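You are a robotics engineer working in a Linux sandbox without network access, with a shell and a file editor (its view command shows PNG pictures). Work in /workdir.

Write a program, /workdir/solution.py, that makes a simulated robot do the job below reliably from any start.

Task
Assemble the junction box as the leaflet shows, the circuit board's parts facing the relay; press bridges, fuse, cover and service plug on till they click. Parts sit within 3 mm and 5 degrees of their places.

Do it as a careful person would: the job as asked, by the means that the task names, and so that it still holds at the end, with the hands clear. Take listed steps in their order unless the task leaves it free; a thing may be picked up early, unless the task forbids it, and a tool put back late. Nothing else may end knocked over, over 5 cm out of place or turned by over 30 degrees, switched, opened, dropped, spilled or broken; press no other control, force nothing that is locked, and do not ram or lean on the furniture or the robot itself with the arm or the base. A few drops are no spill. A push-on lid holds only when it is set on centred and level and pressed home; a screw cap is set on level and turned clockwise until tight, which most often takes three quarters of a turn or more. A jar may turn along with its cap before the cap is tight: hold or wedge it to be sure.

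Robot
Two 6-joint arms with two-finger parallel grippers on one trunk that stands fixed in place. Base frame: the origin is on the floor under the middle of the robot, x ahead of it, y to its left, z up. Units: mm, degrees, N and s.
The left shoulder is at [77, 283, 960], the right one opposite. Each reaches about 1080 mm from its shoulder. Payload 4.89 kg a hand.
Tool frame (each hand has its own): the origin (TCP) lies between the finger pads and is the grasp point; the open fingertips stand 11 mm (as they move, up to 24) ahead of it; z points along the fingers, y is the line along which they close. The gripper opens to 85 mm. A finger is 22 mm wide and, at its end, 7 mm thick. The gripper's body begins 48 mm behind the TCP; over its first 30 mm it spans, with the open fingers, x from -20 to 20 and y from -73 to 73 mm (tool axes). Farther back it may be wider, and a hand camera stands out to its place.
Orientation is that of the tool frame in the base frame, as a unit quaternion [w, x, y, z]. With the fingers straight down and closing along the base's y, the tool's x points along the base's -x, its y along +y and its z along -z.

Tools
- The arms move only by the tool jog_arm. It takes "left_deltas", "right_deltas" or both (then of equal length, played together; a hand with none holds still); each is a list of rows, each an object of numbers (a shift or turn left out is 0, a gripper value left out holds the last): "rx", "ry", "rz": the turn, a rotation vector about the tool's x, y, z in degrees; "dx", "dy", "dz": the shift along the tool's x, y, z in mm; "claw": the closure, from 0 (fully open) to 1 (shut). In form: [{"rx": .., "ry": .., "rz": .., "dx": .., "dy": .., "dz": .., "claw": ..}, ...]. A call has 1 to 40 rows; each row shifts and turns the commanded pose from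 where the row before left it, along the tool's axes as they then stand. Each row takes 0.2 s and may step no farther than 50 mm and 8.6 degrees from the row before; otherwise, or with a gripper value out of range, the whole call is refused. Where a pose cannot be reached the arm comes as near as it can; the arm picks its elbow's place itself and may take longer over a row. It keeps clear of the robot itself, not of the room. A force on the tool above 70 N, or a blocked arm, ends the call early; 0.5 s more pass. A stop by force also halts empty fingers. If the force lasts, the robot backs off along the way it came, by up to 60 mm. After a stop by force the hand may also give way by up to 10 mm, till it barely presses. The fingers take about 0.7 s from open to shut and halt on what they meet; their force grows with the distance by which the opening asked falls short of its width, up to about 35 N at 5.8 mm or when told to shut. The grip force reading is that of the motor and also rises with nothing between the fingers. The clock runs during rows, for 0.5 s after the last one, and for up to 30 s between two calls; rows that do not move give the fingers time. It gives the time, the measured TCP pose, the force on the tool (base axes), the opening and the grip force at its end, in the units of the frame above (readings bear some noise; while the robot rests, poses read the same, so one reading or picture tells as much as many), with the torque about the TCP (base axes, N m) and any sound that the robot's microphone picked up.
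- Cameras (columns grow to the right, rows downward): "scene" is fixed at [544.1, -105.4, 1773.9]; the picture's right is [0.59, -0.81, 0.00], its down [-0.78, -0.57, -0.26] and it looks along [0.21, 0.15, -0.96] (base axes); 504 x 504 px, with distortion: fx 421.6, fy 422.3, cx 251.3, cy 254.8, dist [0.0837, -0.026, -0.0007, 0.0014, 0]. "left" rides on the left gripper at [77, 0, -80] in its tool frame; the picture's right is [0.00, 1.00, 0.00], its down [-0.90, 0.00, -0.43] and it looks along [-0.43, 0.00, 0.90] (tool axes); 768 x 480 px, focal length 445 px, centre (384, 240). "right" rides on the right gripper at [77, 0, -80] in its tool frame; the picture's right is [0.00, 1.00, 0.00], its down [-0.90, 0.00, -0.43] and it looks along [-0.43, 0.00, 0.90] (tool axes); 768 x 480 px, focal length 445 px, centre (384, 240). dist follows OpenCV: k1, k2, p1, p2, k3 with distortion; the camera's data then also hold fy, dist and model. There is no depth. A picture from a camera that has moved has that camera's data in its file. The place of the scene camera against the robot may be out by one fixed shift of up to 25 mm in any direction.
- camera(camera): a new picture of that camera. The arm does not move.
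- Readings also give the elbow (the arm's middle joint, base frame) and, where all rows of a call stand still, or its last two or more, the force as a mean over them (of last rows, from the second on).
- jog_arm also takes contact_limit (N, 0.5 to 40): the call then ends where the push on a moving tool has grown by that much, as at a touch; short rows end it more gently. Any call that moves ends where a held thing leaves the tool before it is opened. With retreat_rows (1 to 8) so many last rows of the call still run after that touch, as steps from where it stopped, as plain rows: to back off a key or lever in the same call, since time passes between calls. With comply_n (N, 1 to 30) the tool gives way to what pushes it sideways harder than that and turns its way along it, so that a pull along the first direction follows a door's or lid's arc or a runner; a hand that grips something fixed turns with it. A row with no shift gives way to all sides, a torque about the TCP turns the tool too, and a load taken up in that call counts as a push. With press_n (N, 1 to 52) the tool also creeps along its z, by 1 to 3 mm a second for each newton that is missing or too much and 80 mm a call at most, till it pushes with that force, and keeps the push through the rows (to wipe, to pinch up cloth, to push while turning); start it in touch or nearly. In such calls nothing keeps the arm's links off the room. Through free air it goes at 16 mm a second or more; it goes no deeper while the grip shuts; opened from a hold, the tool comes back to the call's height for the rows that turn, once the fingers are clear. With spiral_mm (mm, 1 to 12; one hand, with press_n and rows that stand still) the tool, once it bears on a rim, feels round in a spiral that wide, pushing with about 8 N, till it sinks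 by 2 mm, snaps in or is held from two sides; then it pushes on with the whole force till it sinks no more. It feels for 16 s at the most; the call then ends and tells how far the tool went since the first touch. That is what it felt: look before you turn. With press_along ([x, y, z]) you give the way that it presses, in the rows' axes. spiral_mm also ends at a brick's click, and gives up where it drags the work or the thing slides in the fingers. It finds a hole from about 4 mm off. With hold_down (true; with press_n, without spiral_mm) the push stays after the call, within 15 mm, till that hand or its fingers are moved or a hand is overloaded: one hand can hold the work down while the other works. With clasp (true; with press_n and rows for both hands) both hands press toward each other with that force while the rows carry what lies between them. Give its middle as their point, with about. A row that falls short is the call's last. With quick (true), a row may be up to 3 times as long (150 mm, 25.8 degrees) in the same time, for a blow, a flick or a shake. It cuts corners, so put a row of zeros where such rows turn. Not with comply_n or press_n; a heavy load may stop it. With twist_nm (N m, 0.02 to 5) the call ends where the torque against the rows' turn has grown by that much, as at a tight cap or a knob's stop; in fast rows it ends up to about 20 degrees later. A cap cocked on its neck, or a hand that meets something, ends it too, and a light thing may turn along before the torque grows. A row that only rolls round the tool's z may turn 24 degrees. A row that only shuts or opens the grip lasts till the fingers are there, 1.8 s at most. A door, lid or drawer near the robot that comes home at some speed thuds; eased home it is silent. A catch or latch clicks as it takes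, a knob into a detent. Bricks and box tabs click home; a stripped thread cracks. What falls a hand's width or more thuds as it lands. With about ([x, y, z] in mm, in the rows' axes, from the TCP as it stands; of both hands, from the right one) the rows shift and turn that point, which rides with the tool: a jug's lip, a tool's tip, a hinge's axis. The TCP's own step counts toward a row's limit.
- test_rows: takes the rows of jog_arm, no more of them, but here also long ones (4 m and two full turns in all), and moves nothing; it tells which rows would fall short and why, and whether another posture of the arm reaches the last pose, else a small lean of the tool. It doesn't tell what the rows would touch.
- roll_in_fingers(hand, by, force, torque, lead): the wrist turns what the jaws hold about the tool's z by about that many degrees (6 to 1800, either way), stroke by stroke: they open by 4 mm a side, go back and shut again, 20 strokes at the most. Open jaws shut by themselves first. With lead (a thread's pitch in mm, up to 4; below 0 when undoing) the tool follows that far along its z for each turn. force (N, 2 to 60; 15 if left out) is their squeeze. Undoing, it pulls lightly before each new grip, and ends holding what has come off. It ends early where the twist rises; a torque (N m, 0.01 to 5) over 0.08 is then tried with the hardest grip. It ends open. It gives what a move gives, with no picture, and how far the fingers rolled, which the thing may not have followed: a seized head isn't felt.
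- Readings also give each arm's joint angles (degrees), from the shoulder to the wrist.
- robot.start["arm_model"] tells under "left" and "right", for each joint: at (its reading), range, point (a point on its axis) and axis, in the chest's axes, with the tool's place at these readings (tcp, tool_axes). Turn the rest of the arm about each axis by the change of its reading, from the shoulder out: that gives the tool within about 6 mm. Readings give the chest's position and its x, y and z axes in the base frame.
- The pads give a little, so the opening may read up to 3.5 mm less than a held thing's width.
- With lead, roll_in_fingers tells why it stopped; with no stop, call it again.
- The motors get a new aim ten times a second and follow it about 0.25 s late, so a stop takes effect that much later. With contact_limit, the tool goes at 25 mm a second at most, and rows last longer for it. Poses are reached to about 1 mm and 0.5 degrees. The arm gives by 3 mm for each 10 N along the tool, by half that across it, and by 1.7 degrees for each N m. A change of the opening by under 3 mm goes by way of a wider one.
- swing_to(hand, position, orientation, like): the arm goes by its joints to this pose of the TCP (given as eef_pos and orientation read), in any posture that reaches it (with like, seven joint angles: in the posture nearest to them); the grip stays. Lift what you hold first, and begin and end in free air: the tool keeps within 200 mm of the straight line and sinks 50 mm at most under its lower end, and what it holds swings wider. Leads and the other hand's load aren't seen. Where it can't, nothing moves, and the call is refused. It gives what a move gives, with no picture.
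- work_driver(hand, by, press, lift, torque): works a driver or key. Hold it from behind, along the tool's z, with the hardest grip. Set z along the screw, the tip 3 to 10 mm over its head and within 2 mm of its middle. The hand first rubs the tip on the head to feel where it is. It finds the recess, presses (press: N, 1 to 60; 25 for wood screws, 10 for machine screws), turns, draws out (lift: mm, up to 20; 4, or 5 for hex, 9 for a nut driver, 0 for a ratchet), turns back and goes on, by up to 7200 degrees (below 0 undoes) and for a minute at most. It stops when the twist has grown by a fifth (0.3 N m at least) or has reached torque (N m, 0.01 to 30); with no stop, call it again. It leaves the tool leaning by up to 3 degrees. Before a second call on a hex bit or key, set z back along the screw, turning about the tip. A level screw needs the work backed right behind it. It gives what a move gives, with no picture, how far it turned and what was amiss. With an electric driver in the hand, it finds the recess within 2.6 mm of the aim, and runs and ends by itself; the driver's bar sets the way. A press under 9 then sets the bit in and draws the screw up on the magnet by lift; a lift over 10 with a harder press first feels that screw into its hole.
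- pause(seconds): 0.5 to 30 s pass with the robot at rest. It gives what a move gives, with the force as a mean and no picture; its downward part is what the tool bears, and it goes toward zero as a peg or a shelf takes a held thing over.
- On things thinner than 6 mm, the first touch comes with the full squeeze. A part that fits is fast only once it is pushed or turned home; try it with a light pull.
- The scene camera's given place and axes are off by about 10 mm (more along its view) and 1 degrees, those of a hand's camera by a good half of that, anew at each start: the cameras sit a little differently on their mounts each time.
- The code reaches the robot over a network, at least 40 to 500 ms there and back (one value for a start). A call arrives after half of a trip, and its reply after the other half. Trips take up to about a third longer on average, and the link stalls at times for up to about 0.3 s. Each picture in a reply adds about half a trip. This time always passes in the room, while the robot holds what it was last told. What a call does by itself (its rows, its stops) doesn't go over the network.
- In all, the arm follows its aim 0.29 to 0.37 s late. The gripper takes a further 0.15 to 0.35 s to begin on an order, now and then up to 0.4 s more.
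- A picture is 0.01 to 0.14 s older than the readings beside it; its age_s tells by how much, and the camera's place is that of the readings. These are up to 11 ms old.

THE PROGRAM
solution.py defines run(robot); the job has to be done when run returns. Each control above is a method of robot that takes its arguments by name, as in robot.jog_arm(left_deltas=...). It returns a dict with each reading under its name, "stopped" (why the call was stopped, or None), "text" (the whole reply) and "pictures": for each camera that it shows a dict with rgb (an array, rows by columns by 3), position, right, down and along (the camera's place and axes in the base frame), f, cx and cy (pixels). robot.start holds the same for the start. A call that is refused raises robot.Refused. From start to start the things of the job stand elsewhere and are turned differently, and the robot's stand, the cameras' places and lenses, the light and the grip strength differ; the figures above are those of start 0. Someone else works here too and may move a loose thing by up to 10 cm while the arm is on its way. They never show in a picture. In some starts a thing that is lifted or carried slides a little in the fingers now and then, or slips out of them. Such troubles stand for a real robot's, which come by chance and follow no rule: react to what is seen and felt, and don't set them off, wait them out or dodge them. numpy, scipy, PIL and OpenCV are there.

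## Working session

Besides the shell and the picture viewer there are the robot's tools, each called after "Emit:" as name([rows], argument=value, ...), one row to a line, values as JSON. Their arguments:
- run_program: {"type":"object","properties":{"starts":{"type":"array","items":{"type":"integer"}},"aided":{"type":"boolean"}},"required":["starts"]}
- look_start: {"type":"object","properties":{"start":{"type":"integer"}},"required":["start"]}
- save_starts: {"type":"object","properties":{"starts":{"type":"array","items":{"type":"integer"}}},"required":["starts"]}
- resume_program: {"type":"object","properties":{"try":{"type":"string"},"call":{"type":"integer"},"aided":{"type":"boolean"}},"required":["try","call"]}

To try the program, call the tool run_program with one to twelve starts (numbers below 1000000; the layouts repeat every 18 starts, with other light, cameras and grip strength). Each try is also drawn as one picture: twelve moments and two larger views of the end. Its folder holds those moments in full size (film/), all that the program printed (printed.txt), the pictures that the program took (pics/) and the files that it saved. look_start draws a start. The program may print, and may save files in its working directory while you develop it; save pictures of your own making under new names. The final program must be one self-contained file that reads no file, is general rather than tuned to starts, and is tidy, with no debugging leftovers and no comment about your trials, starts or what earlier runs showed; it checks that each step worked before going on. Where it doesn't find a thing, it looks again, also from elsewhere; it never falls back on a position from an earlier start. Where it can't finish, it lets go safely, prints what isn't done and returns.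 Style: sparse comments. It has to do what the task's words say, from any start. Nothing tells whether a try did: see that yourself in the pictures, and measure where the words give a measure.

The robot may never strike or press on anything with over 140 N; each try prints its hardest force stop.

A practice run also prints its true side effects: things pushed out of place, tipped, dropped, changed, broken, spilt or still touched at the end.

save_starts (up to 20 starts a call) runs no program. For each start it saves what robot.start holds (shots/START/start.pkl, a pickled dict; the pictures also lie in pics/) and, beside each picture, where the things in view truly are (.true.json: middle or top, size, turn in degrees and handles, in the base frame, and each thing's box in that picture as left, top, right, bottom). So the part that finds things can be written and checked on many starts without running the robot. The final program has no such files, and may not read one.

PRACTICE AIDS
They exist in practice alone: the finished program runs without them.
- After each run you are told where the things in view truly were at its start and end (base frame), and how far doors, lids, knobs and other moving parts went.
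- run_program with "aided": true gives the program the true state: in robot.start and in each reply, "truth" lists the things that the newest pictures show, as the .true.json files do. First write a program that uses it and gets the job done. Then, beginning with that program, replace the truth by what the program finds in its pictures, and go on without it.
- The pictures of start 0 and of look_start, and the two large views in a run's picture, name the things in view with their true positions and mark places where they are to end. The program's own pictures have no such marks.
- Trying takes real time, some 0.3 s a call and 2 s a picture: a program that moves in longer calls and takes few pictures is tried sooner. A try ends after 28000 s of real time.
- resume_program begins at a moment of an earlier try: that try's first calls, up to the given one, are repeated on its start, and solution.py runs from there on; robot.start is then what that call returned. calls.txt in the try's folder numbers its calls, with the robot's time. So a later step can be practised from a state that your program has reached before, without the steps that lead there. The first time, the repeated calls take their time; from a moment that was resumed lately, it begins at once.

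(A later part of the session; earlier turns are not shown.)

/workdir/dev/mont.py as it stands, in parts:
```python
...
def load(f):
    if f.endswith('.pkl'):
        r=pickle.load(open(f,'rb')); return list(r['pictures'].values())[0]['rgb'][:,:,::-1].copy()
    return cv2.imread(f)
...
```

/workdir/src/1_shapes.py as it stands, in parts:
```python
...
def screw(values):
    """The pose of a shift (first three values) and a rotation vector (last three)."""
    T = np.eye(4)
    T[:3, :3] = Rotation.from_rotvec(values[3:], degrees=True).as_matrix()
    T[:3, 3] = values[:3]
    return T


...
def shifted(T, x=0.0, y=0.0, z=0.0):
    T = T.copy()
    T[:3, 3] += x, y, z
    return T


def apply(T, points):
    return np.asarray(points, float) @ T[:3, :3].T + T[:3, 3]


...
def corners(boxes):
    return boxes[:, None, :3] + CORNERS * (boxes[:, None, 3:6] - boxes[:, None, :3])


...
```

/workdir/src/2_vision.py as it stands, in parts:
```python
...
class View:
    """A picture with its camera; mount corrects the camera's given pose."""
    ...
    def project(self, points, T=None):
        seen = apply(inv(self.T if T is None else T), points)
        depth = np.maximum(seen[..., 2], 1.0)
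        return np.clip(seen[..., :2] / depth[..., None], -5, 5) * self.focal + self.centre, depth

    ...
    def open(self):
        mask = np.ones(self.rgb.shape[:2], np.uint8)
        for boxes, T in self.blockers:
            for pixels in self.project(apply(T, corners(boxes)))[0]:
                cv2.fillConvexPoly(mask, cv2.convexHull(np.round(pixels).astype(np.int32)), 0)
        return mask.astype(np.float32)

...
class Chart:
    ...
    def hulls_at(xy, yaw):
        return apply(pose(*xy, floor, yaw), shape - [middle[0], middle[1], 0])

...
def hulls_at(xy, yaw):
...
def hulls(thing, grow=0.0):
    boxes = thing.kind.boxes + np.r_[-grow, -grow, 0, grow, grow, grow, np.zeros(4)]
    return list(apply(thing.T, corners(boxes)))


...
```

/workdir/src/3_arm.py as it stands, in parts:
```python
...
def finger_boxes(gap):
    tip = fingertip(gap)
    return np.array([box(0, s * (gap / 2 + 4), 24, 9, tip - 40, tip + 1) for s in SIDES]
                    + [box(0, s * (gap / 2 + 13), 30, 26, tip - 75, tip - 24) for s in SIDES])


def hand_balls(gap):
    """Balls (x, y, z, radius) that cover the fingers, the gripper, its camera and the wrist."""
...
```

```bash
cd /workdir; cat -n src/2_vision.py
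```

```text
     1	
     2	
     3	# ---------------------------------------------------------------- pictures
     4	
     5	class View:
     6	    """A picture with its camera; mount corrects the camera's given pose."""
     7	
     8	    def __init__(self, picture, mount=None):
     9	        self.rgb = picture["rgb"].astype(np.float32)
    10	        u, _, v = np.linalg.svd(np.stack([picture["right"], picture["down"], picture["along"]], 1))
    11	        self.given = np.eye(4)
    12	        self.given[:3, :3], self.given[:3, 3] = u @ v, picture["position"]
    13	        self.T = self.given if mount is None else self.given @ mount
    14	        self.focal = picture["f"]
    15	        self.centre = np.array([picture["cx"], picture["cy"]], float) - 0.5
    16	        self.size = np.array(self.rgb.shape[1::-1])
    17	        self.blockers = []
    18	
    19	    @property
    20	    def eye(self):
    21	        return self.T[:3, 3]
    22	
    23	    def project(self, points, T=None):
    24	        seen = apply(inv(self.T if T is None else T), points)
    25	        depth = np.maximum(seen[..., 2], 1.0)
    26	        return np.clip(seen[..., :2] / depth[..., None], -5, 5) * self.focal + self.centre, depth
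    27	
    28	    def sample(self, image, pixels):
    29	        return cv2.remap(image, pixels.astype(np.float32), None, cv2.INTER_LINEAR, borderMode=cv2.BORDER_CONSTANT)
    30	
    31	    def drop(self, points, z):
    32	        """Where points appear on the level z."""
    33	        return self.eye[:2] + (points[..., :2] - self.eye[:2]) * ((self.eye[2] - z) / np.maximum(self.eye[2] - points[..., 2:], 5))
    34	
    35	    def sees(self, points, border=4, others=()):
    36	        pixels, _ = self.project(points)
    37	        seen = ((pixels > border) & (pixels < self.size - 1 - border)).all(1)
    38	        for boxes, T in [*self.blockers, *others]:
    39	            back = inv(T)
    40	            seen &= ~crossed(boxes, apply(back, points), apply(back, self.eye)).any(1)
    41	        return seen
    42	
    43	    @cached_property
    44	    def open(self):
    45	        mask = np.ones(self.rgb.shape[:2], np.uint8)
    46	        for boxes, T in self.blockers:
    47	            for pixels in self.project(apply(T, corners(boxes)))[0]:
    48	                cv2.fillConvexPoly(mask, cv2.convexHull(np.round(pixels).astype(np.int32)), 0)
    49	        return mask.astype(np.float32)
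    50	
    51	    @cached_property
    52	    def tones(self):
    53	        """Redness, blueness and lightness, against those of the bench."""
    54	        logs = np.log(cv2.GaussianBlur(self.rgb, (0, 0), 0.7) + 4)
    55	        tones = np.dstack([logs[..., 0] - logs[..., 1], logs[..., 2] - logs[..., 1], logs.mean(2)])
    56	        small = cv2.resize(tones, None, fx=0.25, fy=0.25, interpolation=cv2.INTER_AREA)
    57	        cool = small[..., 1] - small[..., 0]
    58	        lit = (self.open[2::4, 2::4] > 0) & (small[..., 2] > 3.9)
    59	        levels = np.arange(-0.2, 0.7, 0.01)
    60	        shares = np.array([np.mean(np.exp(-0.5 * ((cool[lit] - level) / 0.025) ** 2)) for level in levels])
    61	        peaks = [k for k in range(1, len(levels) - 1) if shares[k - 1] <= shares[k] > max(shares[k + 1], 0.06)]
    62	        bench = lit & (abs(cool - levels[peaks[-1] if peaks else shares.argmax()]) < 0.07)
    63	        usual = np.median(small[bench], 0)
    64	        weight = (bench & (abs(small[..., 2] - usual[2]) < 0.4)).astype(np.float32)[..., None]
    65	        local = (cv2.GaussianBlur(small * weight, (0, 0), 14) + 0.02 * usual) / (cv2.GaussianBlur(weight, (0, 0), 14)[..., None] + 0.02)
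    66	        return tones - cv2.resize(local, tuple(self.size))
    67	
    68	    def mask(self, colour):
    69	        red, blue, light = np.moveaxis(self.tones, 2, 0)
    70	        cool = blue - red
    71	        plain = (cool < -0.09) & (cool > -0.5)
    72	        return {"bench": lambda: (abs(cool) < 0.09) & (abs(light) < 0.45),
    73	                "grey": lambda: (plain & (light < -0.05)) | (light < -0.7) | (red > 0.4),
    74	                "black": lambda: plain | ((light < -0.8) & (abs(cool + 0.1) < 0.3)),
    75	                "white": lambda: (cool < -0.14) & (cool > -0.5) & (light > -0.35),
    76	                "orange": lambda: (red > 0.42 - 0.25 * np.clip(light * 3, 0, 1)) & (blue < -0.3) & (red > -0.42 * blue),
    77	                "gold": lambda: (red > 0.1) & (red < 0.5) & (blue < -0.45) & (red < -0.6 * blue),
    78	                "yellow": lambda: (red > 0.05) & (red < 0.36) & (blue < -0.4) & (light > -0.3),
    79	                "blue": lambda: (cool > 0.08) & (blue > 0.085),
    80	                "green": lambda: (red < -0.15) & (blue < -0.08),
    81	                "navy": lambda: ((cool > 0.12) & (blue > 0.085)) | ((red < -0.15) & (blue < -0.08)) | (light < -0.9),
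    82	                }[colour]().astype(np.float32)
    83	
    84	    def within(self, thing):
    85	        """The tones of the pixels that a thing covers."""
    86	        mask = np.zeros(self.open.shape, np.uint8)
    87	        for pixels in self.project(apply(thing.T, corners(thing.kind.boxes[:thing.kind.outline])))[0]:
    88	            cv2.fillConvexPoly(mask, cv2.convexHull(np.round(pixels).astype(np.int32)), 1)
    89	        return self.tones[(mask > 0) & (self.open > 0)]
    90	
    91	
    92	class Chart:
    93	    """A view laid out on a level, with rows along y and columns along x."""
    94	
    95	    def __init__(self, view, z, low, high, cell):
    96	        self.view, self.z, self.low, self.cell = view, z, np.array(low, float), cell
    97	        x, y = np.meshgrid(np.arange(low[0], high[0], cell), np.arange(low[1], high[1], cell))
    98	        self.pixels = view.project(np.dstack([x, y, np.full_like(x, z)]))[0]
    99	        self.open = view.sample(view.open, self.pixels)
   100	
   101	    def lay(self, image):
   102	        return self.view.sample(image, self.pixels)
   103	
   104	    def paint(self, canvas, hulls, value, origin=None, grow=0.0):
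   105	        for hull in hulls:
   106	            cells = (self.view.drop(hull, self.z) - (self.low if origin is None else origin)) / self.cell
   107	            polygon = cv2.convexHull(np.round(np.clip(cells, -3000, 3000) * 16).astype(np.int32))
   108	            cv2.fillConvexPoly(canvas, polygon, value, shift=4)
   109	            if grow:
   110	                cv2.polylines(canvas, [polygon], True, value, max(1, int(2 * grow / self.cell)), shift=4)
   111	        return canvas
   112	
   113	    def match(self, mask, hulls_at, at, yaws, reach, rim):
   114	        """The best (score, xy, yaw) of a silhouette near a place: filled inside, empty around."""
   115	        best = (-1.0, at, 0.0)
   116	        span = max(norm(self.view.drop(np.vstack(hulls_at(at, yaw)), self.z) - at, axis=1).max() for yaw in yaws[::3])
   117	        half, slack = int((min(span, 700) + rim) / self.cell) + 2, int(reach / self.cell) + 1
   118	        col, row = np.round((at - self.low) / self.cell).astype(int)
   119	        at = self.low + self.cell * np.array([col, row])
   120	        side = (2 * (half + slack) + 1,) * 2
   121	        move = np.float32([[1, 0, half + slack - col], [0, 1, half + slack - row]])
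   122	        inside, known = (cv2.warpAffine(a, move, side, flags=cv2.INTER_NEAREST) for a in (mask * self.open, self.open))
   123	        inside += 0.4 * (1 - known)
   124	        disc = cv2.getStructuringElement(cv2.MORPH_ELLIPSE, (2 * max(1, round(rim / self.cell)) + 1,) * 2)
   125	        for yaw in yaws:
   126	            shape = self.paint(np.zeros((2 * half + 1,) * 2, np.float32), hulls_at(at, yaw), 1.0, at - half * self.cell)
   127	            ring = cv2.dilate(shape, disc) - shape
   128	            scores = cv2.matchTemplate(inside, shape / shape.sum() - ring / max(ring.sum(), 1), cv2.TM_CCORR)
   129	            _, score, _, cell = cv2.minMaxLoc(scores)
   130	            if score > best[0]:
   131	                best = (score, at + (np.array(cell) - slack) * self.cell, yaw)
   132	        return best
   133	
   134	    def blobs(self, mask, least, most):
   135	        count, _, stats, middles = cv2.connectedComponentsWithStats((mask * self.open > 0.5).astype(np.uint8))
   136	        areas = stats[:, cv2.CC_STAT_AREA] * self.cell ** 2
   137	        return [(self.low + middles[k] * self.cell, stats[k, 2:4].max() * self.cell)
   138	                for k in range(1, count) if least < areas[k] < most]
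   139	
   140	
   141	def spot(view, kind, floor, low, high, hidden=(), rest=np.eye(4)):
   142	    """Things of a kind that stand on the level floor between two corners, best first."""
   143	    shape = apply(rest, corners(kind.boxes[:kind.outline]))
   144	    extent = np.ptp(shape.reshape(-1, 3), axis=0)
   145	    middle = (shape.min((0, 1)) + shape.max((0, 1))) / 2
   146	    large = extent.max() > 150
   147	    cell = 3.0 if large else float(np.clip((view.eye[2] - floor) / view.focal * 1.2, 0.8, 1.6))
   148	    chart = Chart(view, floor + (15 if large else middle[2]), low, high, cell)
   149	    mask = chart.lay(view.mask(kind.colour))
   150	    chart.paint(mask, hidden, 0.0, grow=4)
   151	
   152	    def placed(xy, yaw):
   153	        return pose(*xy, floor, yaw) @ pose(-middle[0], -middle[1]) @ rest
   154	
   155	    def hulls_at(xy, yaw):
   156	        return apply(pose(*xy, floor, yaw), shape - [middle[0], middle[1], 0])
   157	
   158	    area = extent[0] * max(extent[1], 6)
   159	    whole = rest[2, 2] < 0.9
   160	    found = []
   161	    opened = cv2.morphologyEx(mask, cv2.MORPH_OPEN, np.ones((5, 5) if large else (2, 2), np.uint8))
   162	    for at, span in chart.blobs(opened, 0.25 * area, 9 * area + 4000):
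   163	        rim = 12 if large else 5
   164	        reach = max(12.0, (span - extent[:2].min()) / 2)
   165	        for _ in range(1 if large or span < extent.max() * 1.7 else 2):
   166	            _, xy, yaw = chart.match(mask, hulls_at, at, np.arange(0, 360 if whole else 180, 10), reach, rim)
   167	            score, xy, yaw = chart.match(mask, hulls_at, xy, yaw + np.arange(-8, 9, 2), 3 * cell, rim)
   168	            if score > 0.3:
   169	                found.append(Thing(kind, placed(xy, yaw), score))
   170	                chart.paint(mask, hulls_at(xy, yaw), 0.0)
   171	    return sorted(found, key=lambda thing: -thing.score)
   172	
   173	
   174	def spot_leaflet(view, floor, low, high):
   175	    """The white sheet that leans back from the bench, with bench along its foot and lower sides."""
   176	    chart = Chart(view, floor, low - 300, high + 300, 4.0)
   177	    white, bench = (chart.lay(cv2.GaussianBlur(view.mask(colour), (0, 0), 1.5)) for colour in ("white", "bench"))
   178	    foot, side, slope = np.linspace(-195, 195, 12), np.linspace(15, 130, 5), np.array([0, 0.45, 0.89])
   179	    sheet = np.array([[x, 0, 0] + up * slope for x in foot for up in (8, 60)] + [[s * 202, 0, 0] + up * slope for s in SIDES for up in side])
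   180	    around = np.array([[x, -12, 0] for x in foot] + [[s * 226, 0, 0] + up * slope for s in SIDES for up in side])
   181	    best = (0.0, None)
   182	    for step, yaws in ((12, np.arange(-130, -49, 4)), (3, np.arange(-4, 5))):
   183	        if best[1] is not None:
   184	            low, high, yaws = best[1][:2, 3] - 15, best[1][:2, 3] + 15, yaws + yaw_of(best[1])
   185	        x, y = (a.ravel() for a in np.meshgrid(np.arange(low[0], high[0], step), np.arange(low[1], high[1], step)))
   186	        for yaw in yaws:
   187	            def seen(image, points):
   188	                points = np.c_[x, y, 0 * x][:, None] + apply(pose(z=floor, yaw=yaw), points)
   189	                return view.sample(image, (view.drop(points, floor) - chart.low) / chart.cell).mean(1)
   190	            scores = seen(white, sheet) * (seen(bench, around) + 1 - seen(white, around)) / 2
   191	            if scores.max() > best[0]:
   192	                best = (scores.max(), pose(x[scores.argmax()], y[scores.argmax()], floor, yaw))
   193	    return [Thing(LEAFLET, best[1], best[0])] if best[0] > 0.5 else []
   194	
   195	
   196	def spot_cover(view, floor, low, high, hidden=()):
   197	    """A yellow label with the cover's dark rim round it."""
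   198	    chart = Chart(view, floor + 69, low, high, 1.5)
   199	    mask = chart.paint(chart.lay(view.mask("yellow")), hidden, 0.0)
   200	    grey = chart.lay(view.rgb.mean(2))
   201	    dark = np.clip(cv2.morphologyEx(grey, cv2.MORPH_BLACKHAT, np.ones((7, 7), np.uint8)) / (grey + 20) * 4, 0, 1)
   202	    dark = cv2.GaussianBlur(cv2.dilate(np.where(chart.open > 0.9, dark, np.float32(0.3)), np.ones((3, 3), np.uint8)), (0, 0), 1)
   203	    rim = np.array([[x, 76 * s] for x in np.linspace(-115, 115, 24) for s in SIDES]
   204	                   + [[121 * s, y] for y in np.linspace(-70, 70, 15) for s in SIDES]) - [82, -12]
   205	    label = np.array(list(product((-23, -12, 0, 12, 23), (-13, 13))))
   206	    found = []
   207	    for at, span in chart.blobs(cv2.morphologyEx(mask, cv2.MORPH_CLOSE, np.ones((7, 7), np.uint8)), 500, 2400):
   208	        starts = at + np.array(list(product(np.arange(-9, 10, 1.5), repeat=2)))
   209	        best = (0.0, None)
   210	        for yaw, scale in product(np.arange(0, 360, 1.5), (0.97, 1.0, 1.03)):
   211	            turn = pose(yaw=yaw)[:2, :2].T * scale
   212	            dim, lit = (view.sample(image, (starts[:, None] + points @ turn - chart.low) / chart.cell).mean(1)
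   213	                        for image, points in ((dark, rim), (mask, label)))
   214	            scores = dim * (0.4 + 0.6 * lit)
   215	            if scores.max() > best[0]:
   216	                best = (scores.max(), pose(*starts[scores.argmax()], floor, yaw) @ pose(-82, 12))
   217	        if best[0] > 0.33:
   218	            found.append(Thing(COVER, best[1], best[0]))
   219	    return sorted(found, key=lambda thing: -thing.score)[:1]
   220	
   221	
   222	def spot_base(view, floor, low, high, hidden=()):
   223	    """The grey plate, turned so that the tower and the copper lie where they belong."""
   224	    tower = [[x, y, 50] for x in (-20, -15, 15, 20) for y in (28, 42)]
   225	    copper = [[0, 35, 65], [-100, -44, 35], [-40, -44, 35]]
   226	    warm = cv2.dilate((view.tones[..., 0] > 0.35).astype(np.float32), np.ones((21, 21), np.uint8))
   227	
   228	    def likeness(T):
   229	        return sum(view.sample(image, view.project(apply(T, points))[0][None]).mean()
   230	                   for image, points in ((-view.tones[..., 2], tower), (2 * warm, copper)))
   231	
   232	    return [Thing(BASE, max((base.T, base.T @ pose(yaw=180)), key=likeness), base.score)
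   233	            for base in spot(view, BASE, floor, low, high, hidden)[:1] if base.score > 0.5]
   234	
   235	
   236	def spot_parts(view, kinds, floor, low, high, hidden=(), others=()):
   237	    """Small things on the bench; where two kinds claim a place, the likelier one has it."""
< truncated lines 238-239 >
...for kind in kinds:
   240	        for thing in spot(view, kind, floor, low, high, hidden):
   241	            if view.sees(apply(thing.T, kind.points)).mean() > 0.85 and on_bench(view, thing):
   242	                thing.T, share = fit([view], kind, thing.T, thing.T, [4, 4, 0, 0, 0, 8], others)
   243	                thing.score = (thing.score + share) / 2
   244	                if thing.score > 0.45 and shaded_like(view, thing):
   245	                    found.append(thing)
   246	    kept = []
   247	    for thing in sorted(found, key=lambda thing: -thing.score):
   248	        if all(norm(thing.middle - other.middle) > (50 if HOLDER in (thing.kind, other.kind) else 21) for other in kept):
   249	            kept.append(thing)
   250	    return kept
   251	
   252	
   253	def shaded_like(view, thing):
   254	    """Tells apart the kinds that share a hue."""
   255	    red, blue, light = view.within(thing).T
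   256	    if thing.kind is CONTACTOR:
   257	        return np.mean(light < -0.6) > 0.12
   258	    if thing.kind is FUSE:
   259	        return np.mean(light < -0.6) < 0.08 and np.mean(light > 0.1) > 0.25
   260	    green = np.mean((red < -0.15) & (blue < -0.08))
   261	    if thing.kind is RELAY:
   262	        return green < 0.03 and np.mean(light > -0.55) > 0.25
   263	    return thing.kind is not HOLDER or green > 0.02
   264	
   265	
   266	def hulls_at(xy, yaw):
   267	        return apply(pose(*xy, floor, yaw), shape - [middle[0], middle[1], 0])
   268	
   269	    area = extent[0] * max(extent[1], 6)
   270	    whole = rest[2, 2] < 0.9
   271	    found = []
   272	    opened = cv2.morphologyEx(mask, cv2.MORPH_OPEN, np.ones((5, 5) if large else (2, 2), np.uint8))
   273	    for at, span in chart.blobs(opened, 0.25 * area, 9 * area + 4000):
   274	        rim = 12 if large else 5
   275	        reach = max(12.0, (span - extent[:2].min()) / 2)
   276	        for _ in range(1 if large or span < extent.max() * 1.7 else 2):
   277	            _, xy, yaw = chart.match(mask, hulls_at, at, np.arange(0, 360 if whole else 180, 10), reach, rim)
   278	            score, xy, yaw = chart.match(mask, hulls_at, xy, yaw + np.arange(-8, 9, 2), 3 * cell, rim)
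   279	            if score > 0.3:
   280	                found.append(Thing(kind, placed(xy, yaw), score))
   281	                chart.paint(mask, hulls_at(xy, yaw), 0.0)
   282	    return sorted(found, key=lambda thing: -thing.score)
   283	
   284	
   285	def spot_leaflet(view, floor, low, high):
   286	    """The white sheet that leans back from the bench, with bench along its foot and lower sides."""
   287	    chart = Chart(view, floor, low - 300, high + 300, 4.0)
   288	    white, bench = (chart.lay(cv2.GaussianBlur(view.mask(colour), (0, 0), 1.5)) for colour in ("white", "bench"))
   289	    foot, side, slope = np.linspace(-195, 195, 12), np.linspace(15, 130, 5), np.array([0, 0.45, 0.89])
   290	    sheet = np.array([[x, 0, 0] + up * slope for x in foot for up in (8, 60)] + [[s * 202, 0, 0] + up * slope for s in SIDES for up in side])
   291	    around = np.array([[x, -12, 0] for x in foot] + [[s * 226, 0, 0] + up * slope for s in SIDES for up in side])
   292	    best = (0.0, None)
   293	    for step, yaws in ((12, np.arange(-130, -49, 4)), (3, np.arange(-4, 5))):
   294	        if best[1] is not None:
   295	            low, high, yaws = best[1][:2, 3] - 15, best[1][:2, 3] + 15, yaws + yaw_of(best[1])
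   296	        x, y = (a.ravel() for a in np.meshgrid(np.arange(low[0], high[0], step), np.arange(low[1], high[1], step)))
   297	        for yaw in yaws:
   298	            def seen(image, points):
   299	                points = np.c_[x, y, 0 * x][:, None] + apply(pose(z=floor, yaw=yaw), points)
   300	                return view.sample(image, (view.drop(points, floor) - chart.low) / chart.cell).mean(1)
   301	            scores = seen(white, sheet) * (seen(bench, around) + 1 - seen(white, around)) / 2
   302	            if scores.max() > best[0]:
   303	                best = (scores.max(), pose(x[scores.argmax()], y[scores.argmax()], floor, yaw))
   304	    return [Thing(LEAFLET, best[1], best[0])] if best[0] > 0.5 else []
   305	
   306	
   307	def spot_cover(view, floor, low, high, hidden=()):
   308	    """A yellow label with the cover's dark rim round it."""
   309	    chart = Chart(view, floor + 69, low, high, 1.5)
   310	    mask = chart.paint(chart.lay(view.mask("yellow")), hidden, 0.0)
   311	    grey = chart.lay(view.rgb.mean(2))
   312	    dark = np.clip(cv2.morphologyEx(grey, cv2.MORPH_BLACKHAT, np.ones((7, 7), np.uint8)) / (grey + 20) * 4, 0, 1)
   313	    dark = cv2.GaussianBlur(cv2.dilate(np.where(chart.open > 0.9, dark, np.float32(0.3)), np.ones((3, 3), np.uint8)), (0, 0), 1)
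   314	    rim = np.array([[x, 76 * s] for x in np.linspace(-115, 115, 24) for s in SIDES]
   315	                   + [[121 * s, y] for y in np.linspace(-70, 70, 15) for s in SIDES]) - [82, -12]
   316	    label = np.array(list(product((-23, -12, 0, 12, 23), (-13, 13))))
   317	    found = []
   318	    for at, span in chart.blobs(cv2.morphologyEx(mask, cv2.MORPH_CLOSE, np.ones((7, 7), np.uint8)), 500, 2400):
   319	        starts = at + np.array(list(product(np.arange(-9, 10, 1.5), repeat=2)))
   320	        best = (0.0, None)
   321	        for yaw, scale in product(np.arange(0, 360, 1.5), (0.97, 1.0, 1.03)):
   322	            turn = pose(yaw=yaw)[:2, :2].T * scale
   323	            dim, lit = (view.sample(image, (starts[:, None] + points @ turn - chart.low) / chart.cell).mean(1)
   324	                        for image, points in ((dark, rim), (mask, label)))
   325	            scores = dim * (0.4 + 0.6 * lit)
   326	            if scores.max() > best[0]:
   327	                best = (scores.max(), pose(*starts[scores.argmax()], floor, yaw) @ pose(-82, 12))
   328	        if best[0] > 0.33:
   329	            found.append(Thing(COVER, best[1], best[0]))
   330	    return sorted(found, key=lambda thing: -thing.score)[:1]
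   331	
   332	
   333	def spot_base(view, floor, low, high, hidden=()):
   334	    """The grey plate, turned so that the tower and the copper lie where they belong."""
   335	    for base in spot(view, BASE, floor, low, high, hidden)[:1]:
   336	        tower = [[x, y, 50] for x in (-20, -15, 15, 20) for y in (28, 42)]
   337	        copper = [[x, 35, 69] for x in (-4, 0, 4)] + [[x, -44, 38] for x in (-100, -40)]
   338	        orange = cv2.dilate(view.mask("orange"), np.ones((5, 5), np.uint8))
   339	
   340	        def likeness(T):
   341	            dark, warm = (view.sample(image, view.project(apply(T, points))[0][None]).mean()
   342	                          for image, points in ((-view.tones[..., 2], tower), (orange, copper)))
   343	            return dark + warm
   344	
   345	        T = max((base.T, base.T @ pose(yaw=180)), key=likeness)
   346	        if base.score > 0.55:
   347	            return [Thing(BASE, T, base.score)]
   348	    return []
   349	
   350	
   351	def hulls(thing, grow=0.0):
   352	    boxes = thing.kind.boxes + np.r_[-grow, -grow, 0, grow, grow, grow, np.zeros(4)]
   353	    return list(apply(thing.T, corners(boxes)))
   354	
   355	
   356	def on_bench(view, thing):
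   357	    """Whether bench shows round a thing."""
   358	    angles = np.linspace(0, 2 * np.pi, 24, endpoint=False)
   359	    ring = np.vstack([thing.middle + (thing.kind.radius + out) * np.c_[np.cos(angles), np.sin(angles), 0 * angles] for out in (8, 25)])
   360	    ring = ring[view.sees(ring)]
   361	    return len(ring) > 8 and view.sample(view.mask("bench"), view.project(ring)[0][None]).mean() > 0.25
   362	
   363	
   364	# ---------------------------------------------------------------- fitting outlines to edges
   365	
   366	def outline_points(view, boxes, T, others):
   367	    """Points on the visible outlines of a shape's boxes, with their outward normals in the picture."""
   368	    found = []
   369	    for k, b in enumerate(boxes):
   370	        if np.isnan(b[7]):
   371	            continue
   372	        core = b[:3] + b[6] + CORNERS * (b[3:6] - b[:3] - 2 * b[6])
   373	        pixels, _ = view.project(apply(T, core))
   374	        hull = cv2.convexHull(pixels.astype(np.float32), returnPoints=False)[:, 0]
   375	        for i, j in zip(hull, np.roll(hull, -1)):
   376	            along = pixels[j] - pixels[i]
   377	            length = norm(along)
   378	            count = min(int((length - 4) / 4), 45)
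   379	            if count > 0:
   380	                normal = np.array([along[1], -along[0]]) / length
   381	                normal *= np.sign(normal @ (pixels[i] - pixels.mean(0)))
   382	                share = (2 + (np.arange(count)[:, None] + 0.5) * (length - 4) / count) / length
   383	                found.append(np.c_[core[i] + share * (core[j] - core[i]), np.tile([*normal, k], (count, 1))])
   384	    found = np.vstack(found + [np.zeros((0, 6))])
   385	    points, normals, owner = found[:, :3], found[:, 3:5], found[:, 5].astype(int)
   386	    eye = apply(inv(T), view.eye)
   387	    hit = crossed(boxes, points, eye, 0.3 + 2 * boxes[owner, 6:7])
   388	    hit[np.arange(len(owner)), owner] = False
   389	    seen = ~hit.any(1) & view.sees(apply(T, points), 6, others)
   390	
   391	    # An outline against another box of the same tint does not show.
   392	    pixels, depth = view.project(apply(T, points))
   393	    beside = pixels + normals * (2 + boxes[owner, 6] * view.focal / depth)[:, None]
   394	    rays = apply(inv(T) @ view.T, np.c_[(beside - view.centre) / view.focal, np.ones(len(owner))] * 2000)
   395	    same = (boxes[owner, None, 7:] == boxes[None, :, 7:]).all(2)
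   396	    seen &= ~(crossed(boxes, rays, eye) & same).any(1)
   397	    return points[seen], normals[seen], boxes[owner[seen]]
   398	
   399	
   400	def edge_offsets(view, pixels, normals, tints, reach):
   401	    """How far along each normal the likeliest edge lies, and how sharp it is."""
   402	    steps = np.arange(-reach - 1, reach + 1.01, 0.5)
   403	    lines = pixels[:, None] + steps[:, None] * normals[:, None]
   404	    side = normals[:, None, ::-1] * [-1.5, 1.5]
   405	    profile = sum(view.sample(view.rgb, lines + k * side) for k in (-1, 0, 1)) / 3
   406	    change = profile[:, :-2] - profile[:, 2:]
   407	    slope = np.where(tints.any(1)[:, None], (change * tints[:, None]).sum(2), norm(change, axis=2))
   408	    before, here, after = slope[:, :-2], slope[:, 1:-1], slope[:, 2:]
   409	    merit = np.maximum(here, 0) * ((here >= before) & (here > after)) * np.exp(-0.5 * (steps[2:-2] / reach) ** 2)
   410	    best = np.arange(len(pixels)), merit.argmax(1)
   411	    bend = np.minimum(before[best] - 2 * here[best] + after[best], -1e-6)
   412	    return steps[2:-2][best[1]] + np.clip(0.25 * (before[best] - after[best]) / bend, -0.3, 0.3), merit[best]
   413	
   414	
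   415	def fit(views, kind, T, frame, freedom, others=(), reaches=(7, 4, 3, 2, 2)):
   416	    """Moves a pose about frame's axes (freedom: likely shifts and turns) till its outlines lie on edges.
   417	
   418	    Gives the pose and the share of the outline that was found."""
   419	    freedom = np.array(freedom, float)
   420	    basis = np.eye(6)[freedom > 0] * freedom[freedom > 0, None]
   421	    inner = inv(frame) @ T
   422	    x = np.zeros(len(basis))
   423	
   424	    def placed(x):
   425	        return frame @ screw(x @ basis) @ inner
   426	
   427	    def across(view, points, normals, owners, T):
   428	        pixels, depth = view.project(apply(T, points))
   429	        return pixels + normals * (owners[:, 6] * view.focal / depth)[:, None]
   430	
   431	    share = 0.0
   432	    for reach in reaches:
   433	        T, nudged = placed(x), [placed(x + 0.01 * step) for step in np.eye(len(x))]
   434	        slopes, offsets, sharp = [], [], []
   435	        for view in views:
   436	            outline = outline_points(view, kind.boxes, T, others)
   437	            normals = outline[1]
   438	            if len(normals):
   439	                pixels = across(view, *outline, T)
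   440	                offset, merit = edge_offsets(view, pixels, normals, outline[2][:, 7:], reach)
   441	                slopes.append(np.stack([((across(view, *outline, N) - pixels) * normals).sum(1) / 0.01 for N in nudged], 1))
   442	                offsets.append(offset)
   443	                sharp.append(np.clip((merit - 3) / 8, 0, 1))
   444	        if sum(map(len, offsets)) < 12:
   445	            return T, 0.0
   446	        slopes, offsets, sharp = np.vstack(slopes), np.concatenate(offsets), np.concatenate(sharp)
   447	        step = np.zeros(len(x))
   448	        for scale in (reach, reach / 2, reach / 3, reach / 4, reach / 4):
   449	            weights = sharp / (1 + ((offsets - slopes @ step) / scale) ** 2)
   450	            step = np.linalg.solve((slopes.T * weights) @ slopes + 2 * np.eye(len(x)), (slopes.T * weights) @ offsets - 2 * x)
   451	        x += step
   452	        share = float(np.mean((abs(offsets - slopes @ step) < 1.1) & (sharp > 0.3)))
   453	    return placed(x), share
   454	
   455	
   456	def read_letters(view, T, others=(), slack=5.0):
   457	    """The pixel middles of the base's lettering near where the pose T puts it, and how many should show."""
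   458	    found, due = {}, 0
   459	    grey = view.rgb.mean(2)
   460	    x, y = np.meshgrid(np.arange(-7 - slack, 7 + slack, 0.25), np.arange(-5 - slack, 5 + slack, 0.25))
   461	    for k, middle in enumerate(LETTERS):
   462	        frame = middle + [[a, b, 0.3] for a in (-7.5, 0, 7.5) for b in (-5, 5)]
   463	        if not view.sees(apply(T, frame), 3, [(BASE.boxes[2:], T), *others]).all():
   464	            continue
   465	        due += 1
   466	        pixels, _ = view.project(apply(T, middle + np.dstack([x, y, 0 * x])))
   467	        patch = view.sample(grey, pixels)
   468	        lift = cv2.morphologyEx(patch, cv2.MORPH_TOPHAT, np.ones((17, 17), np.uint8))
   469	        lift[view.sample(view.tones[..., 0], pixels) > 0.4] = 0
   470	        ground = np.median(patch)
   471	        if lift.max() < max(25, 0.25 * ground):
   472	            continue
   473	        ink = ((lift > 0.5 * lift.max()) & (patch > ground + 0.35 * lift.max())).astype(np.uint8)
   474	        count, labels, stats, _ = cv2.connectedComponentsWithStats(cv2.dilate(ink, np.ones((5, 11), np.uint8)))
   475	        for label in range(1, count):
   476	            width, height = (stats[label, 2] - 10) / 4, (stats[label, 3] - 4) / 4
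   477	            if 8.5 < width < 13.5 and 5 < height < 8.8:
   478	                weight = np.maximum(patch - np.median(patch[(labels == label) & (ink == 0)]) - 0.25 * lift.max(), 0) * (labels == label)
   479	                spot = middle + [(weight * x).sum() / weight.sum(), (weight * y).sum() / weight.sum(), 0]
   480	                found[k] = view.project(apply(T, spot))[0]
   481	    return found, due
```

```bash
cd /workdir; python3 - <<'E'
s=open('src/2_vision.py').read()
a=s.index("\ndef hulls_at(xy, yaw):")
b=s.index("\ndef hulls(thing")
s=s[:a]+s[b:]
open('src/2_vision.py','w').write(s)
E
sed -n 234,275p src/2_vision.py; cat dev/e4.py; cat dev/t_scene.py; cat src/1_shapes.py src/2_vision.py src/3_arm.py dev/e4.py > solution.py; python3 -c "import solution"; ls runs/010_start17; cat runs/010_start17/printed.txt | tail -20
```

```text
def spot_parts(view, kinds, floor, low, high, hidden=(), others=()):
    """Small things on the bench; where two kinds claim a place, the likelier one has it."""
    found = []
    for kind in kinds:
        for thing in spot(view, kind, floor, low, high, hidden):
            if view.sees(apply(thing.T, kind.points)).mean() > 0.85 and on_bench(view, thing):
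                thing.T, share = fit([view], kind, thing.T, thing.T, [4, 4, 0, 0, 0, 8], others)
                thing.score = (thing.score + share) / 2
                if thing.score > 0.45 and shaded_like(view, thing):
                    found.append(thing)
    kept = []
    for thing in sorted(found, key=lambda thing: -thing.score):
        if all(norm(thing.middle - other.middle) > (50 if HOLDER in (thing.kind, other.kind) else 21) for other in kept):
            kept.append(thing)
    return kept


def shaded_like(view, thing):
    """Tells apart the kinds that share a hue."""
    red, blue, light = view.within(thing).T
    if thing.kind is CONTACTOR:
        return np.mean(light < -0.6) > 0.12
    if thing.kind is FUSE:
        return np.mean(light < -0.6) < 0.08 and np.mean(light > 0.1) > 0.25
    green = np.mean((red < -0.15) & (blue < -0.08))
    if thing.kind is RELAY:
        return green < 0.03 and np.mean(light > -0.55) > 0.25
    return thing.kind is not HOLDER or green > 0.02


def hulls(thing, grow=0.0):
    boxes = thing.kind.boxes + np.r_[-grow, -grow, 0, grow, grow, grow, np.zeros(4)]
    return list(apply(thing.T, corners(boxes)))


def on_bench(view, thing):
    """Whether bench shows round a thing."""
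    angles = np.linspace(0, 2 * np.pi, 24, endpoint=False)
    ring = np.vstack([thing.middle + (thing.kind.radius + out) * np.c_[np.cos(angles), np.sin(angles), 0 * angles] for out in (8, 25)])
    ring = ring[view.sees(ring)]
import pickle
def run(robot):
    rd=dict(robot.start); L,R=Arm(robot,'left',rd),Arm(robot,'right',rd)
    print(L.upper,L.fore,L.offset,R.offset,L.wrist,L.length,L.posture(L.T),rd['left_joint angles'])
    def snap(a,name):
        r=robot.camera(camera=a.side); pickle.dump({**rd,**r},open(name+'.pkl','wb'))
    R.travel([pose(620,-130,1000)@downward(90)]); print(R.posture(R.T),rd['right_joint angles'])
    for nm,yaw in (('front',-90),('side',0)):
        R.travel([pose(620,-130,1000)@downward(yaw)])
        T=downward(-90,62); C=T@CAMERA; T[:3,3]=np.array([610,-130,1060])-C[:3,2]*330-C[:3,3]
        L.travel([T])
        for g in (85,40,10):
            R.open_to(g); snap(L,f'{nm}_{g}')
            if nm=='front': snap(R,f'own_{g}')
    L.travel([L.rest])
    R.open_to(0)
    R.travel([pose(700,-450,790)@downward(0)])
    for step,lim in ((1,5),(2,5),(4,5),(1,20)):
        r=R.creep(pose(700,-450,755)@downward(0),step,lim); print(step,lim,r['stopped'],R.T[:3,3],R.force)
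        if step==1: print(r['text'][-700:]); print([k for k in r if not k.startswith(('left','right'))])
        r=R.call([{}]*3); print('  rest',R.T[:3,3],R.force)
        a=R.aim.copy(); r=R.creep(shifted(a,z=15),3); print('  up',(R.T-R.aim)[:3,3].round(1)); 
        for k in range(3): r=R.creep(shifted(R.aim,z=3),3); print('  up',(R.T-R.aim)[:3,3].round(1))
        R.trust(0.5)
    for k in range(4):
        G=pose(700+k*3,-450,800+k)@downward(3); q=Rotation.from_matrix(G[:3,:3]).as_quat(); t0=rd['clock']
        r=robot.swing_to(hand='right',position=G[:3,3].tolist(),orientation=[q[3],*q[:3]],like=rd['right_joint angles']); rd.update(r); R.aim=G
        print('swing',(R.T-G)[:3,3].round(1),rd['clock']-t0)
        for k in range(2): r=R.creep(shifted(R.aim,z=3),3); print('  up',(R.T-R.aim)[:3,3].round(1))
import sys,glob,pickle,json,time,collections
exec(open('src/1_shapes.py').read()+open('src/2_vision.py').read())
N={'junction box base':BASE,'black contactor':CONTACTOR,'blue relay':RELAY,'gold resistor':RESISTOR,'green circuit board':HOLDER,'white fuse':FUSE,'copper bridge':BRIDGE,'clear cover':COVER,'orange service plug':PLUG}
FING=np.array([box(0,s*56,28,34,-70,14) for s in SIDES])
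low,high=np.array([330.,-750]),np.array([1200.,750]); ims=[]; SC=collections.defaultdict(list); FP=collections.defaultdict(list)
for a in sys.argv[1:]:
  i=int(a.rstrip('lr'))
  for h in ('left','right'):
    if a[-1] in 'lr' and a[-1]!=h[0]: continue
    s=pickle.load(open(f'shots/{i}/start.pkl','rb')); v=View(s['pictures'][h]); t0=time.time()
    v.blockers=[(FING,pose(*s[h+'_eef_pos'],pitch=180))]
    tr=[t for t in json.load(open(f'shots/{i%18}/pics/000_scene.true.json'))['things'] if t['name'] in N]
    F=spot_leaflet(v,740,low,high); hid=[h for t in F for h in hulls(t,10)]
    F+=spot_base(v,740,low,high,hid); F+=spot_cover(v,740,low,high,hid)
    hid=[h for t in F for h in hulls(t,3)]+[h for t in tr if N[t['name']] in(BASE,COVER) for h in hulls(Thing(N[t['name']],pose(*t['centre'][:2],740,t['yaw'])),8)]
    F+=spot_parts(v,(CONTACTOR,BRIDGE,FUSE,RESISTOR,RELAY,PLUG,HOLDER),740,low,high,hid)
    msg=[]; used=set()
    for t in tr:
        k=N[t['name']]; c=[f for f in F if f.kind is k]; T=pose(*t['centre'][:2],740,t['yaw'])
        vis=v.sees(apply(T,k.points[:8] if k is COVER else k.points)).mean()>(0.75 if k is BASE else .99)
        f=min(c,key=lambda f:norm(f.T[:2,3]-t['centre'][:2]),default=None)
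        if f is None or norm(f.T[:2,3]-t['centre'][:2])>35:
            if vis: msg.append(f'MISS {k.name}')
            continue
        e=f.T[:2,3]-t['centre'][:2]; used.add(f)
        dy=wrap(yaw_of(f.T)-t['yaw']); dy=wrap(dy*2)/2 if k.symmetric else dy
        if vis: SC[k.name].append(f.score)
        if vis and (norm(e)>22 or abs(dy)>12 or f.score<.45): msg.append(f'{k.name[:5]} {norm(e):.0f} {dy:.0f} s{f.score:.2f}')
    for f in F:
        if f not in used: FP[f.kind.name].append(f.score)
    if msg: print(i,h[0],*msg,end=' | ')
    im=s['pictures'][h]['rgb'][:,:,::-1].copy()
    for f in F:
        for hh in hulls(f)[:9 if f.kind is LEAFLET else 3]: cv2.polylines(im,[cv2.convexHull(v.project(hh)[0].round().astype(np.int32))],True,(0,255,0) if f in used else (0,0,255))
    ims.append(im)
print()
for k in FP|SC: print(k,len(SC[k]),np.percentile(SC[k] or [0],[0,5,50]).round(2),'FP',len(FP[k]),np.percentile(FP[k] or [0],[50,90,100]).round(2))
ims=(ims+[ims[0]*0]*6)[:6]; cv2.imwrite('tmp/a.png',np.vstack([np.hstack(ims[k:k+2]) for k in (0,2,4)]))
film
film.png
pics
printed.txt
solution.py
Traceback (most recent call last):
  File "solution.py", line 425
    area = extent[0] * max(extent[1], 6)
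                                        ^
IndentationError: unindent does not match any outer indentation level
```

```bash
cd /workdir; export OMP_NUM_THREADS=1; (timeout 550 python3 dev/t_scene.py $(seq 18 47) > tmp/s1.txt 2>&1 &) ; echo started
```

```text
started
```

Emit:
run_program(starts=[17], aided=true)

```text
start 17: the program ran to its end; ended at 99 s after 59 calls; force stops 0; side effects: none; picture: runs/011_start17/film.png
truly, at the start (base frame, mm): junction box base middle [663.0, 59.0, 775.0], turned 2.0 degrees; black contactor middle [768.0, -87.0, 766.0], turned 18.0 degrees; black contactor middle [753.0, -360.0, 766.0], turned -3.0 degrees; blue relay middle [646.0, -87.0, 757.0], turned 113.0 degrees; gold resistor middle [597.0, -256.0, 754.0], turned 9.0 degrees; green circuit board middle [889.0, 240.0, 771.0], turned -88.0 degrees; white fuse middle [709.0, -196.0, 755.0], turned -123.0 degrees; copper bridge middle [844.0, -292.0, 749.0], turned -126.0 degrees; copper bridge middle [631.0, -146.0, 749.0], turned -38.0 degrees; clear cover middle [628.0, 336.0, 783.0], turned -87.0 degrees; orange service plug middle [501.0, 12.0, 765.0], turned 89.0 degrees; board holder middle [894.0, 240.0, 748.0], turned -88.0 degrees; leaflet middle [944.0, -34.0, 873.0], turned -89.0 degrees
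truly, at the end (base frame, mm): junction box base middle [663.0, 59.0, 775.0], turned 2.0 degrees; black contactor middle [768.0, -87.0, 766.0], turned 18.0 degrees; black contactor middle [753.0, -360.0, 766.0], turned -3.0 degrees; blue relay middle [646.0, -87.0, 757.0], turned 113.0 degrees; gold resistor middle [597.0, -256.0, 754.0], turned 9.0 degrees; green circuit board middle [889.0, 240.0, 771.0], turned -88.0 degrees; white fuse middle [709.0, -196.0, 755.0], turned -123.0 degrees; copper bridge middle [844.0, -292.0, 749.0], turned -126.0 degrees; copper bridge middle [631.0, -146.0, 749.0], turned -38.0 degrees; clear cover middle [628.0, 336.0, 783.0], turned -87.0 degrees; orange service plug middle [501.0, 12.0, 765.0], turned 89.0 degrees
asked; the commanded pose now lies on the row's line, as far along as the tool got
['stopped', 'text', 'clock', 'chest position', 'chest axes', 'stopped in row 31 (right hand)', 'truth', 'pictures']
  rest [ 698.9 -449.1  763.8] [ 0.5 -0.5  0.3]
  up [-0.9 -1.7 -0.3]
  up [ 0.1 -1.1 -0.4]
  up [-0.9 -1.8  0.2]
  up [-0.6 -1.   0.5]
2 5 stopped in row 15 (right hand): the force on the tool changed by as much as was asked; the commanded pose now lies on the row's line, as far along as the tool got [ 700.1 -449.9  763.8] [ 0.1 -0.6  1. ]
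  rest [ 699.4 -449.4  763.8] [-0.4  0.5  0.6]
  up [-0.7  1.  -0.1]
  up [-0.7  1.  -0.2]
  up [-0.4  1.4 -0.5]
  up [-0.8  0.8 -0.1]
4 5 stopped in row 9 (right hand): the force on the tool changed by as much as was asked; the commanded pose now lies on the row's line, as far along as the tool got [ 699.5 -450.5  764. ] [0.4 0.4 0.3]
  rest [ 699.5 -450.5  764. ] [0.2 0.1 0. ]
  up [ 1.2  0.4 -0.7]
  up [ 1.6  0.3 -0.9]
  up [ 0.9  1.8 -0.6]
  up [ 0.5  1.  -0.5]
1 20 stopped in row 33 (right hand): the force on the tool changed by as much as was asked; the commanded pose now lies on the row's line, as far along as the tool got [ 700.2 -449.8  764. ] [-1.5 -0.7  2.4]
21.0, 0.0, 116.3, 95.3, 89.8, -31.5]
left_elbow: [-68.4, 334.3, 1358.4]
right_eef_pos: [700.2, -449.8, 764.0]
right_orientation: [0.0, 0.001, 1.0, -0.002]
right_ft_force: [-1.5, -0.7, 2.4]
right_wrist_torque: [-0.02, 0.01, 0.0]
right_finger_gap: 0.0
right_grip_force: 23.1
right_joint angles: [-14.7, 38.0, 0.0, 99.5, 137.5, 90.2, -14.6]
right_elbow: [311.5, -479.7, 1295.7]
right joints allow a turn about the tool's z of: [190.0, -160.0]
chest position: [0.0, 0.1, 960.0]
chest axes: [[1.0, 0.0, 0.0], [0.0, 1.0, 0.0], [0.0, 0.0, 1.0]]
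stopped in row 33 (right hand): the force on the tool changed by as much as was asked; the commanded pose now lies on the row's line, as far along as the tool got
['stopped', 'text', 'clock', 'chest position', 'chest axes', 'stopped in row 33 (right hand)', 'truth', 'pictures']
  rest [ 700.2 -449.7  764. ] [-0.9 -1.8  3.5]
  up [-0.5  0.4 -2. ]
  up [-0.5 -1.1 -1.4]
  up [ 0.   0.  -1.4]
  up [-0.2 -0.1 -0.4]
swing [-0.2 -0.1 -0.4] 1.0
  up [-0.2 -0.2 -0.2]
  up [ 0.4  0.6 -0.5]
swing [ 0.4  0.3 -0.4] 0.8999999999999915
  up [ 0.2  0.4 -0.8]
  up [ 0.4  0.3 -0.5]
swing [-0.3  0.1  0.5] 0.8999999999999915
  up [ 0.5 -0.1  0.1]
  up [ 0.6 -0.3  0.2]
swing [ 0.  -0.5  0.2] 0.9000000000000057
  up [-0.2 -0.5  0. ]
  up [ 0.1  0.5 -0.1]
```

```bash
cd /workdir; head -c 2600 runs/011_start17/printed.txt; ls runs/011_start17 runs/011_start17/pics; cat dev/mont.py; head -30 runs/011_start17/calls.txt | cut -c1-200
```

```text
425.01576986647405 392.01831002070355 -134.06458 133.78238999999996 99.97792000000001 242.00000000000003 (np.float64(603.5865146248128), np.float64(12.7221500617226), np.float64(-12.7221500617226)) [12.7, 16.3, 0.0, 84.8, 101.1, 90.0, 12.7]
(np.float64(589.4386328759358), np.float64(74.79386769496244), np.float64(15.206190331014893)) [15.2, 19.6, 0.0, 87.8, 107.3, 89.9, -74.8]
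1 5 stopped in row 31 (right hand): the force on the tool changed by as much as was asked; the commanded pose now lies on the row's line, as far along as the tool got [ 700.3 -448.8  763.8] [ 0.5  0.7 -0.4]
21.0, 0.0, 116.3, 95.3, 89.8, -31.5]
left_elbow: [-68.4, 334.3, 1358.4]
right_eef_pos: [700.3, -448.8, 763.8]
right_orientation: [0.001, 0.001, 1.0, 0.0]
right_ft_force: [0.5, 0.7, -0.4]
right_wrist_torque: [-0.02, -0.01, 0.01]
right_finger_gap: 0.0
right_grip_force: 23.3
right_joint angles: [-14.6, 38.0, 0.0, 99.5, 137.6, 90.0, -14.6]
right_elbow: [317.2, -480.6, 1293.3]
right joints allow a turn about the tool's z of: [190.0, -160.0]
chest position: [0.0, 0.1, 960.0]
chest axes: [[1.0, 0.0, 0.0], [0.0, 1.0, 0.0], [0.0, 0.0, 1.0]]
stopped in row 31 (right hand): the force on the tool changed by as much as was asked; the commanded pose now lies on the row's line, as far along as the tool got
['stopped', 'text', 'clock', 'chest position', 'chest axes', 'stopped in row 31 (right hand)', 'truth', 'pictures']
  rest [ 698.9 -449.1  763.8] [ 0.5 -0.5  0.3]
  up [-0.9 -1.7 -0.3]
  up [ 0.1 -1.1 -0.4]
  up [-0.9 -1.8  0.2]
  up [-0.6 -1.   0.5]
2 5 stopped in row 15 (right hand): the force on the tool changed by as much as was asked; the commanded pose now lies on the row's line, as far along as the tool got [ 700.1 -449.9  763.8] [ 0.1 -0.6  1. ]
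  rest [ 699.4 -449.4  763.8] [-0.4  0.5  0.6]
  up [-0.7  1.  -0.1]
  up [-0.7  1.  -0.2]
  up [-0.4  1.4 -0.5]
  up [-0.8  0.8 -0.1]
4 5 stopped in row 9 (right hand): the force on the tool changed by as much as was asked; the commanded pose now lies on the row's line, as far along as the tool got [ 699.5 -450.5  764. ] [0.4 0.4 0.3]
  rest [ 699.5 -450.5  764. ] [0.2 0.1 0. ]
  up [ 1.2  0.4 -0.7]
  up [ 1.6  0.3 -0.9]
  up [ 0.9  1.8 -0.6]
  up [ 0.5  1.  -0.5]
1 20 stopped in row 33 (right hand): the force on the tool changed by as much as was asked; the commanded pose now lies on the row's line, as far along as the tool got [ 700.2 -449.8  764. ] [-1.5 -0.7  2.4]
21.0, 0.0, 116.3, 95.3, 89.8, -31.5]
left_elbow: [-68.4, 334.3, 1358.4]
right_eef_pos: [700.2, -449.8, 764.0]
right_orientation: [0.0, 0.001, 1.0, -0.002]
right_ft_force: [-1.5runs/011_start17:
calls.txt
film
film.png
front_10.pkl
front_40.pkl
front_85.pkl
own_10.pkl
own_40.pkl
own_85.pkl
pics
printed.txt
side_10.pkl
side_40.pkl
side_85.pkl
solution.py

runs/011_start17/pics:
000_left.json
000_left.png
000_right.json
000_right.png
000_scene.json
000_scene.png
007_left.json
007_left.png
008_right.json
008_right.png
010_left.json
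010_left.png
011_right.json
011_right.png
013_left.json
013_left.png
014_right.json
014_right.png
019_left.json
019_left.png
021_left.json
021_left.png
024_left.json
024_left.png
import sys,pickle,cv2,numpy as np
def load(f):
    if f.endswith('.pkl'):
        r=pickle.load(open(f,'rb')); return list(r['pictures'].values())[0]['rgb'][:,:,::-1].copy()
    return cv2.imread(f)
if __name__=='__main__':
    out,cols,scale,rot=sys.argv[1],int(sys.argv[2]),float(sys.argv[3]),int(sys.argv[4])
    ims=[load(f) for f in sys.argv[5:]]
    ims=[cv2.resize(np.ascontiguousarray(i[::-1,::-1] if rot else i),None,fx=scale,fy=scale,interpolation=cv2.INTER_CUBIC if scale>1 else cv2.INTER_AREA) for i in ims]
    while len(ims)%cols: ims.append(ims[0]*0)
    cv2.imwrite(out,np.vstack([np.hstack(ims[i:i+cols]) for i in range(0,len(ims),cols)]))
1 4.0 s jog_arm
2 10.3 s jog_arm
3 14.6 s jog_arm
4 15.5 s jog_arm
5 15.6 s camera
6 15.8 s camera
7 17.3 s jog_arm
8 17.4 s camera
9 17.6 s camera
10 19.1 s jog_arm
11 19.2 s camera
12 19.4 s camera
13 23.4 s jog_arm
14 24.9 s jog_arm
15 26.6 s jog_arm
16 26.7 s camera
17 28.3 s jog_arm
18 28.4 s camera
19 29.9 s jog_arm
20 30.0 s camera
21 34.4 s jog_arm
22 35.7 s jog_arm
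23 39.0 s jog_arm
24 45.9 s jog_arm
25 47.2 s jog_arm
26 49.1 s jog_arm
27 50.3 s jog_arm
28 51.4 s jog_arm
29 52.5 s jog_arm
30 56.1 s jog_arm
```

```bash
cd /workdir; cat > dev/t_hand.py <<'E'
import pickle
exec(open('src/1_shapes.py').read()+open('src/2_vision.py').read()+open('src/3_arm.py').read())
def tool(r,s):
    w,x,y,z=r[s+'_orientation']; return shifted(screw([0,0,0,*Rotation.from_quat([x,y,z,w]).as_rotvec(degrees=True)]),*r[s+'_eef_pos'])
ims=[]
for n in ('front_85','side_85','front_40','side_40','front_10','own_40'):
    r=pickle.load(open(f'runs/011_start17/{n}.pkl','rb')); p=list(r['pictures'].values())[0]; v=View(p)
    T=tool(r,'right'); g=r['right_finger_gap']; im=p['rgb'][:,:,::-1].copy()
    im=cv2.resize(im,None,fx=2,fy=2,interpolation=cv2.INTER_CUBIC)
    if n[0]!='o':
      for b in hand_balls(g):
        px,d=v.project(apply(T,b[:3])); cv2.circle(im,tuple(int(a) for a in px*2+.5),int(b[3]*445/d*2),(0,255,0),1)
    else:
      for hh in apply(T,corners(finger_boxes(g))): cv2.polylines(im,[cv2.convexHull((v.project(hh)[0]*2).round().astype(np.int32))],True,(0,255,0))
    ims.append(im[::-1,::-1][:,288:1248] if n[0]!='o' else im[:,288:1248])
cv2.imwrite('tmp/b.png',cv2.resize(np.vstack([np.hstack(ims[:3]),np.hstack(ims[3:])]),None,fx=.66,fy=.66,interpolation=cv2.INTER_AREA))
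E
python3 dev/t_hand.py; cat tmp/s1.txt
```

```text
(no output)
```

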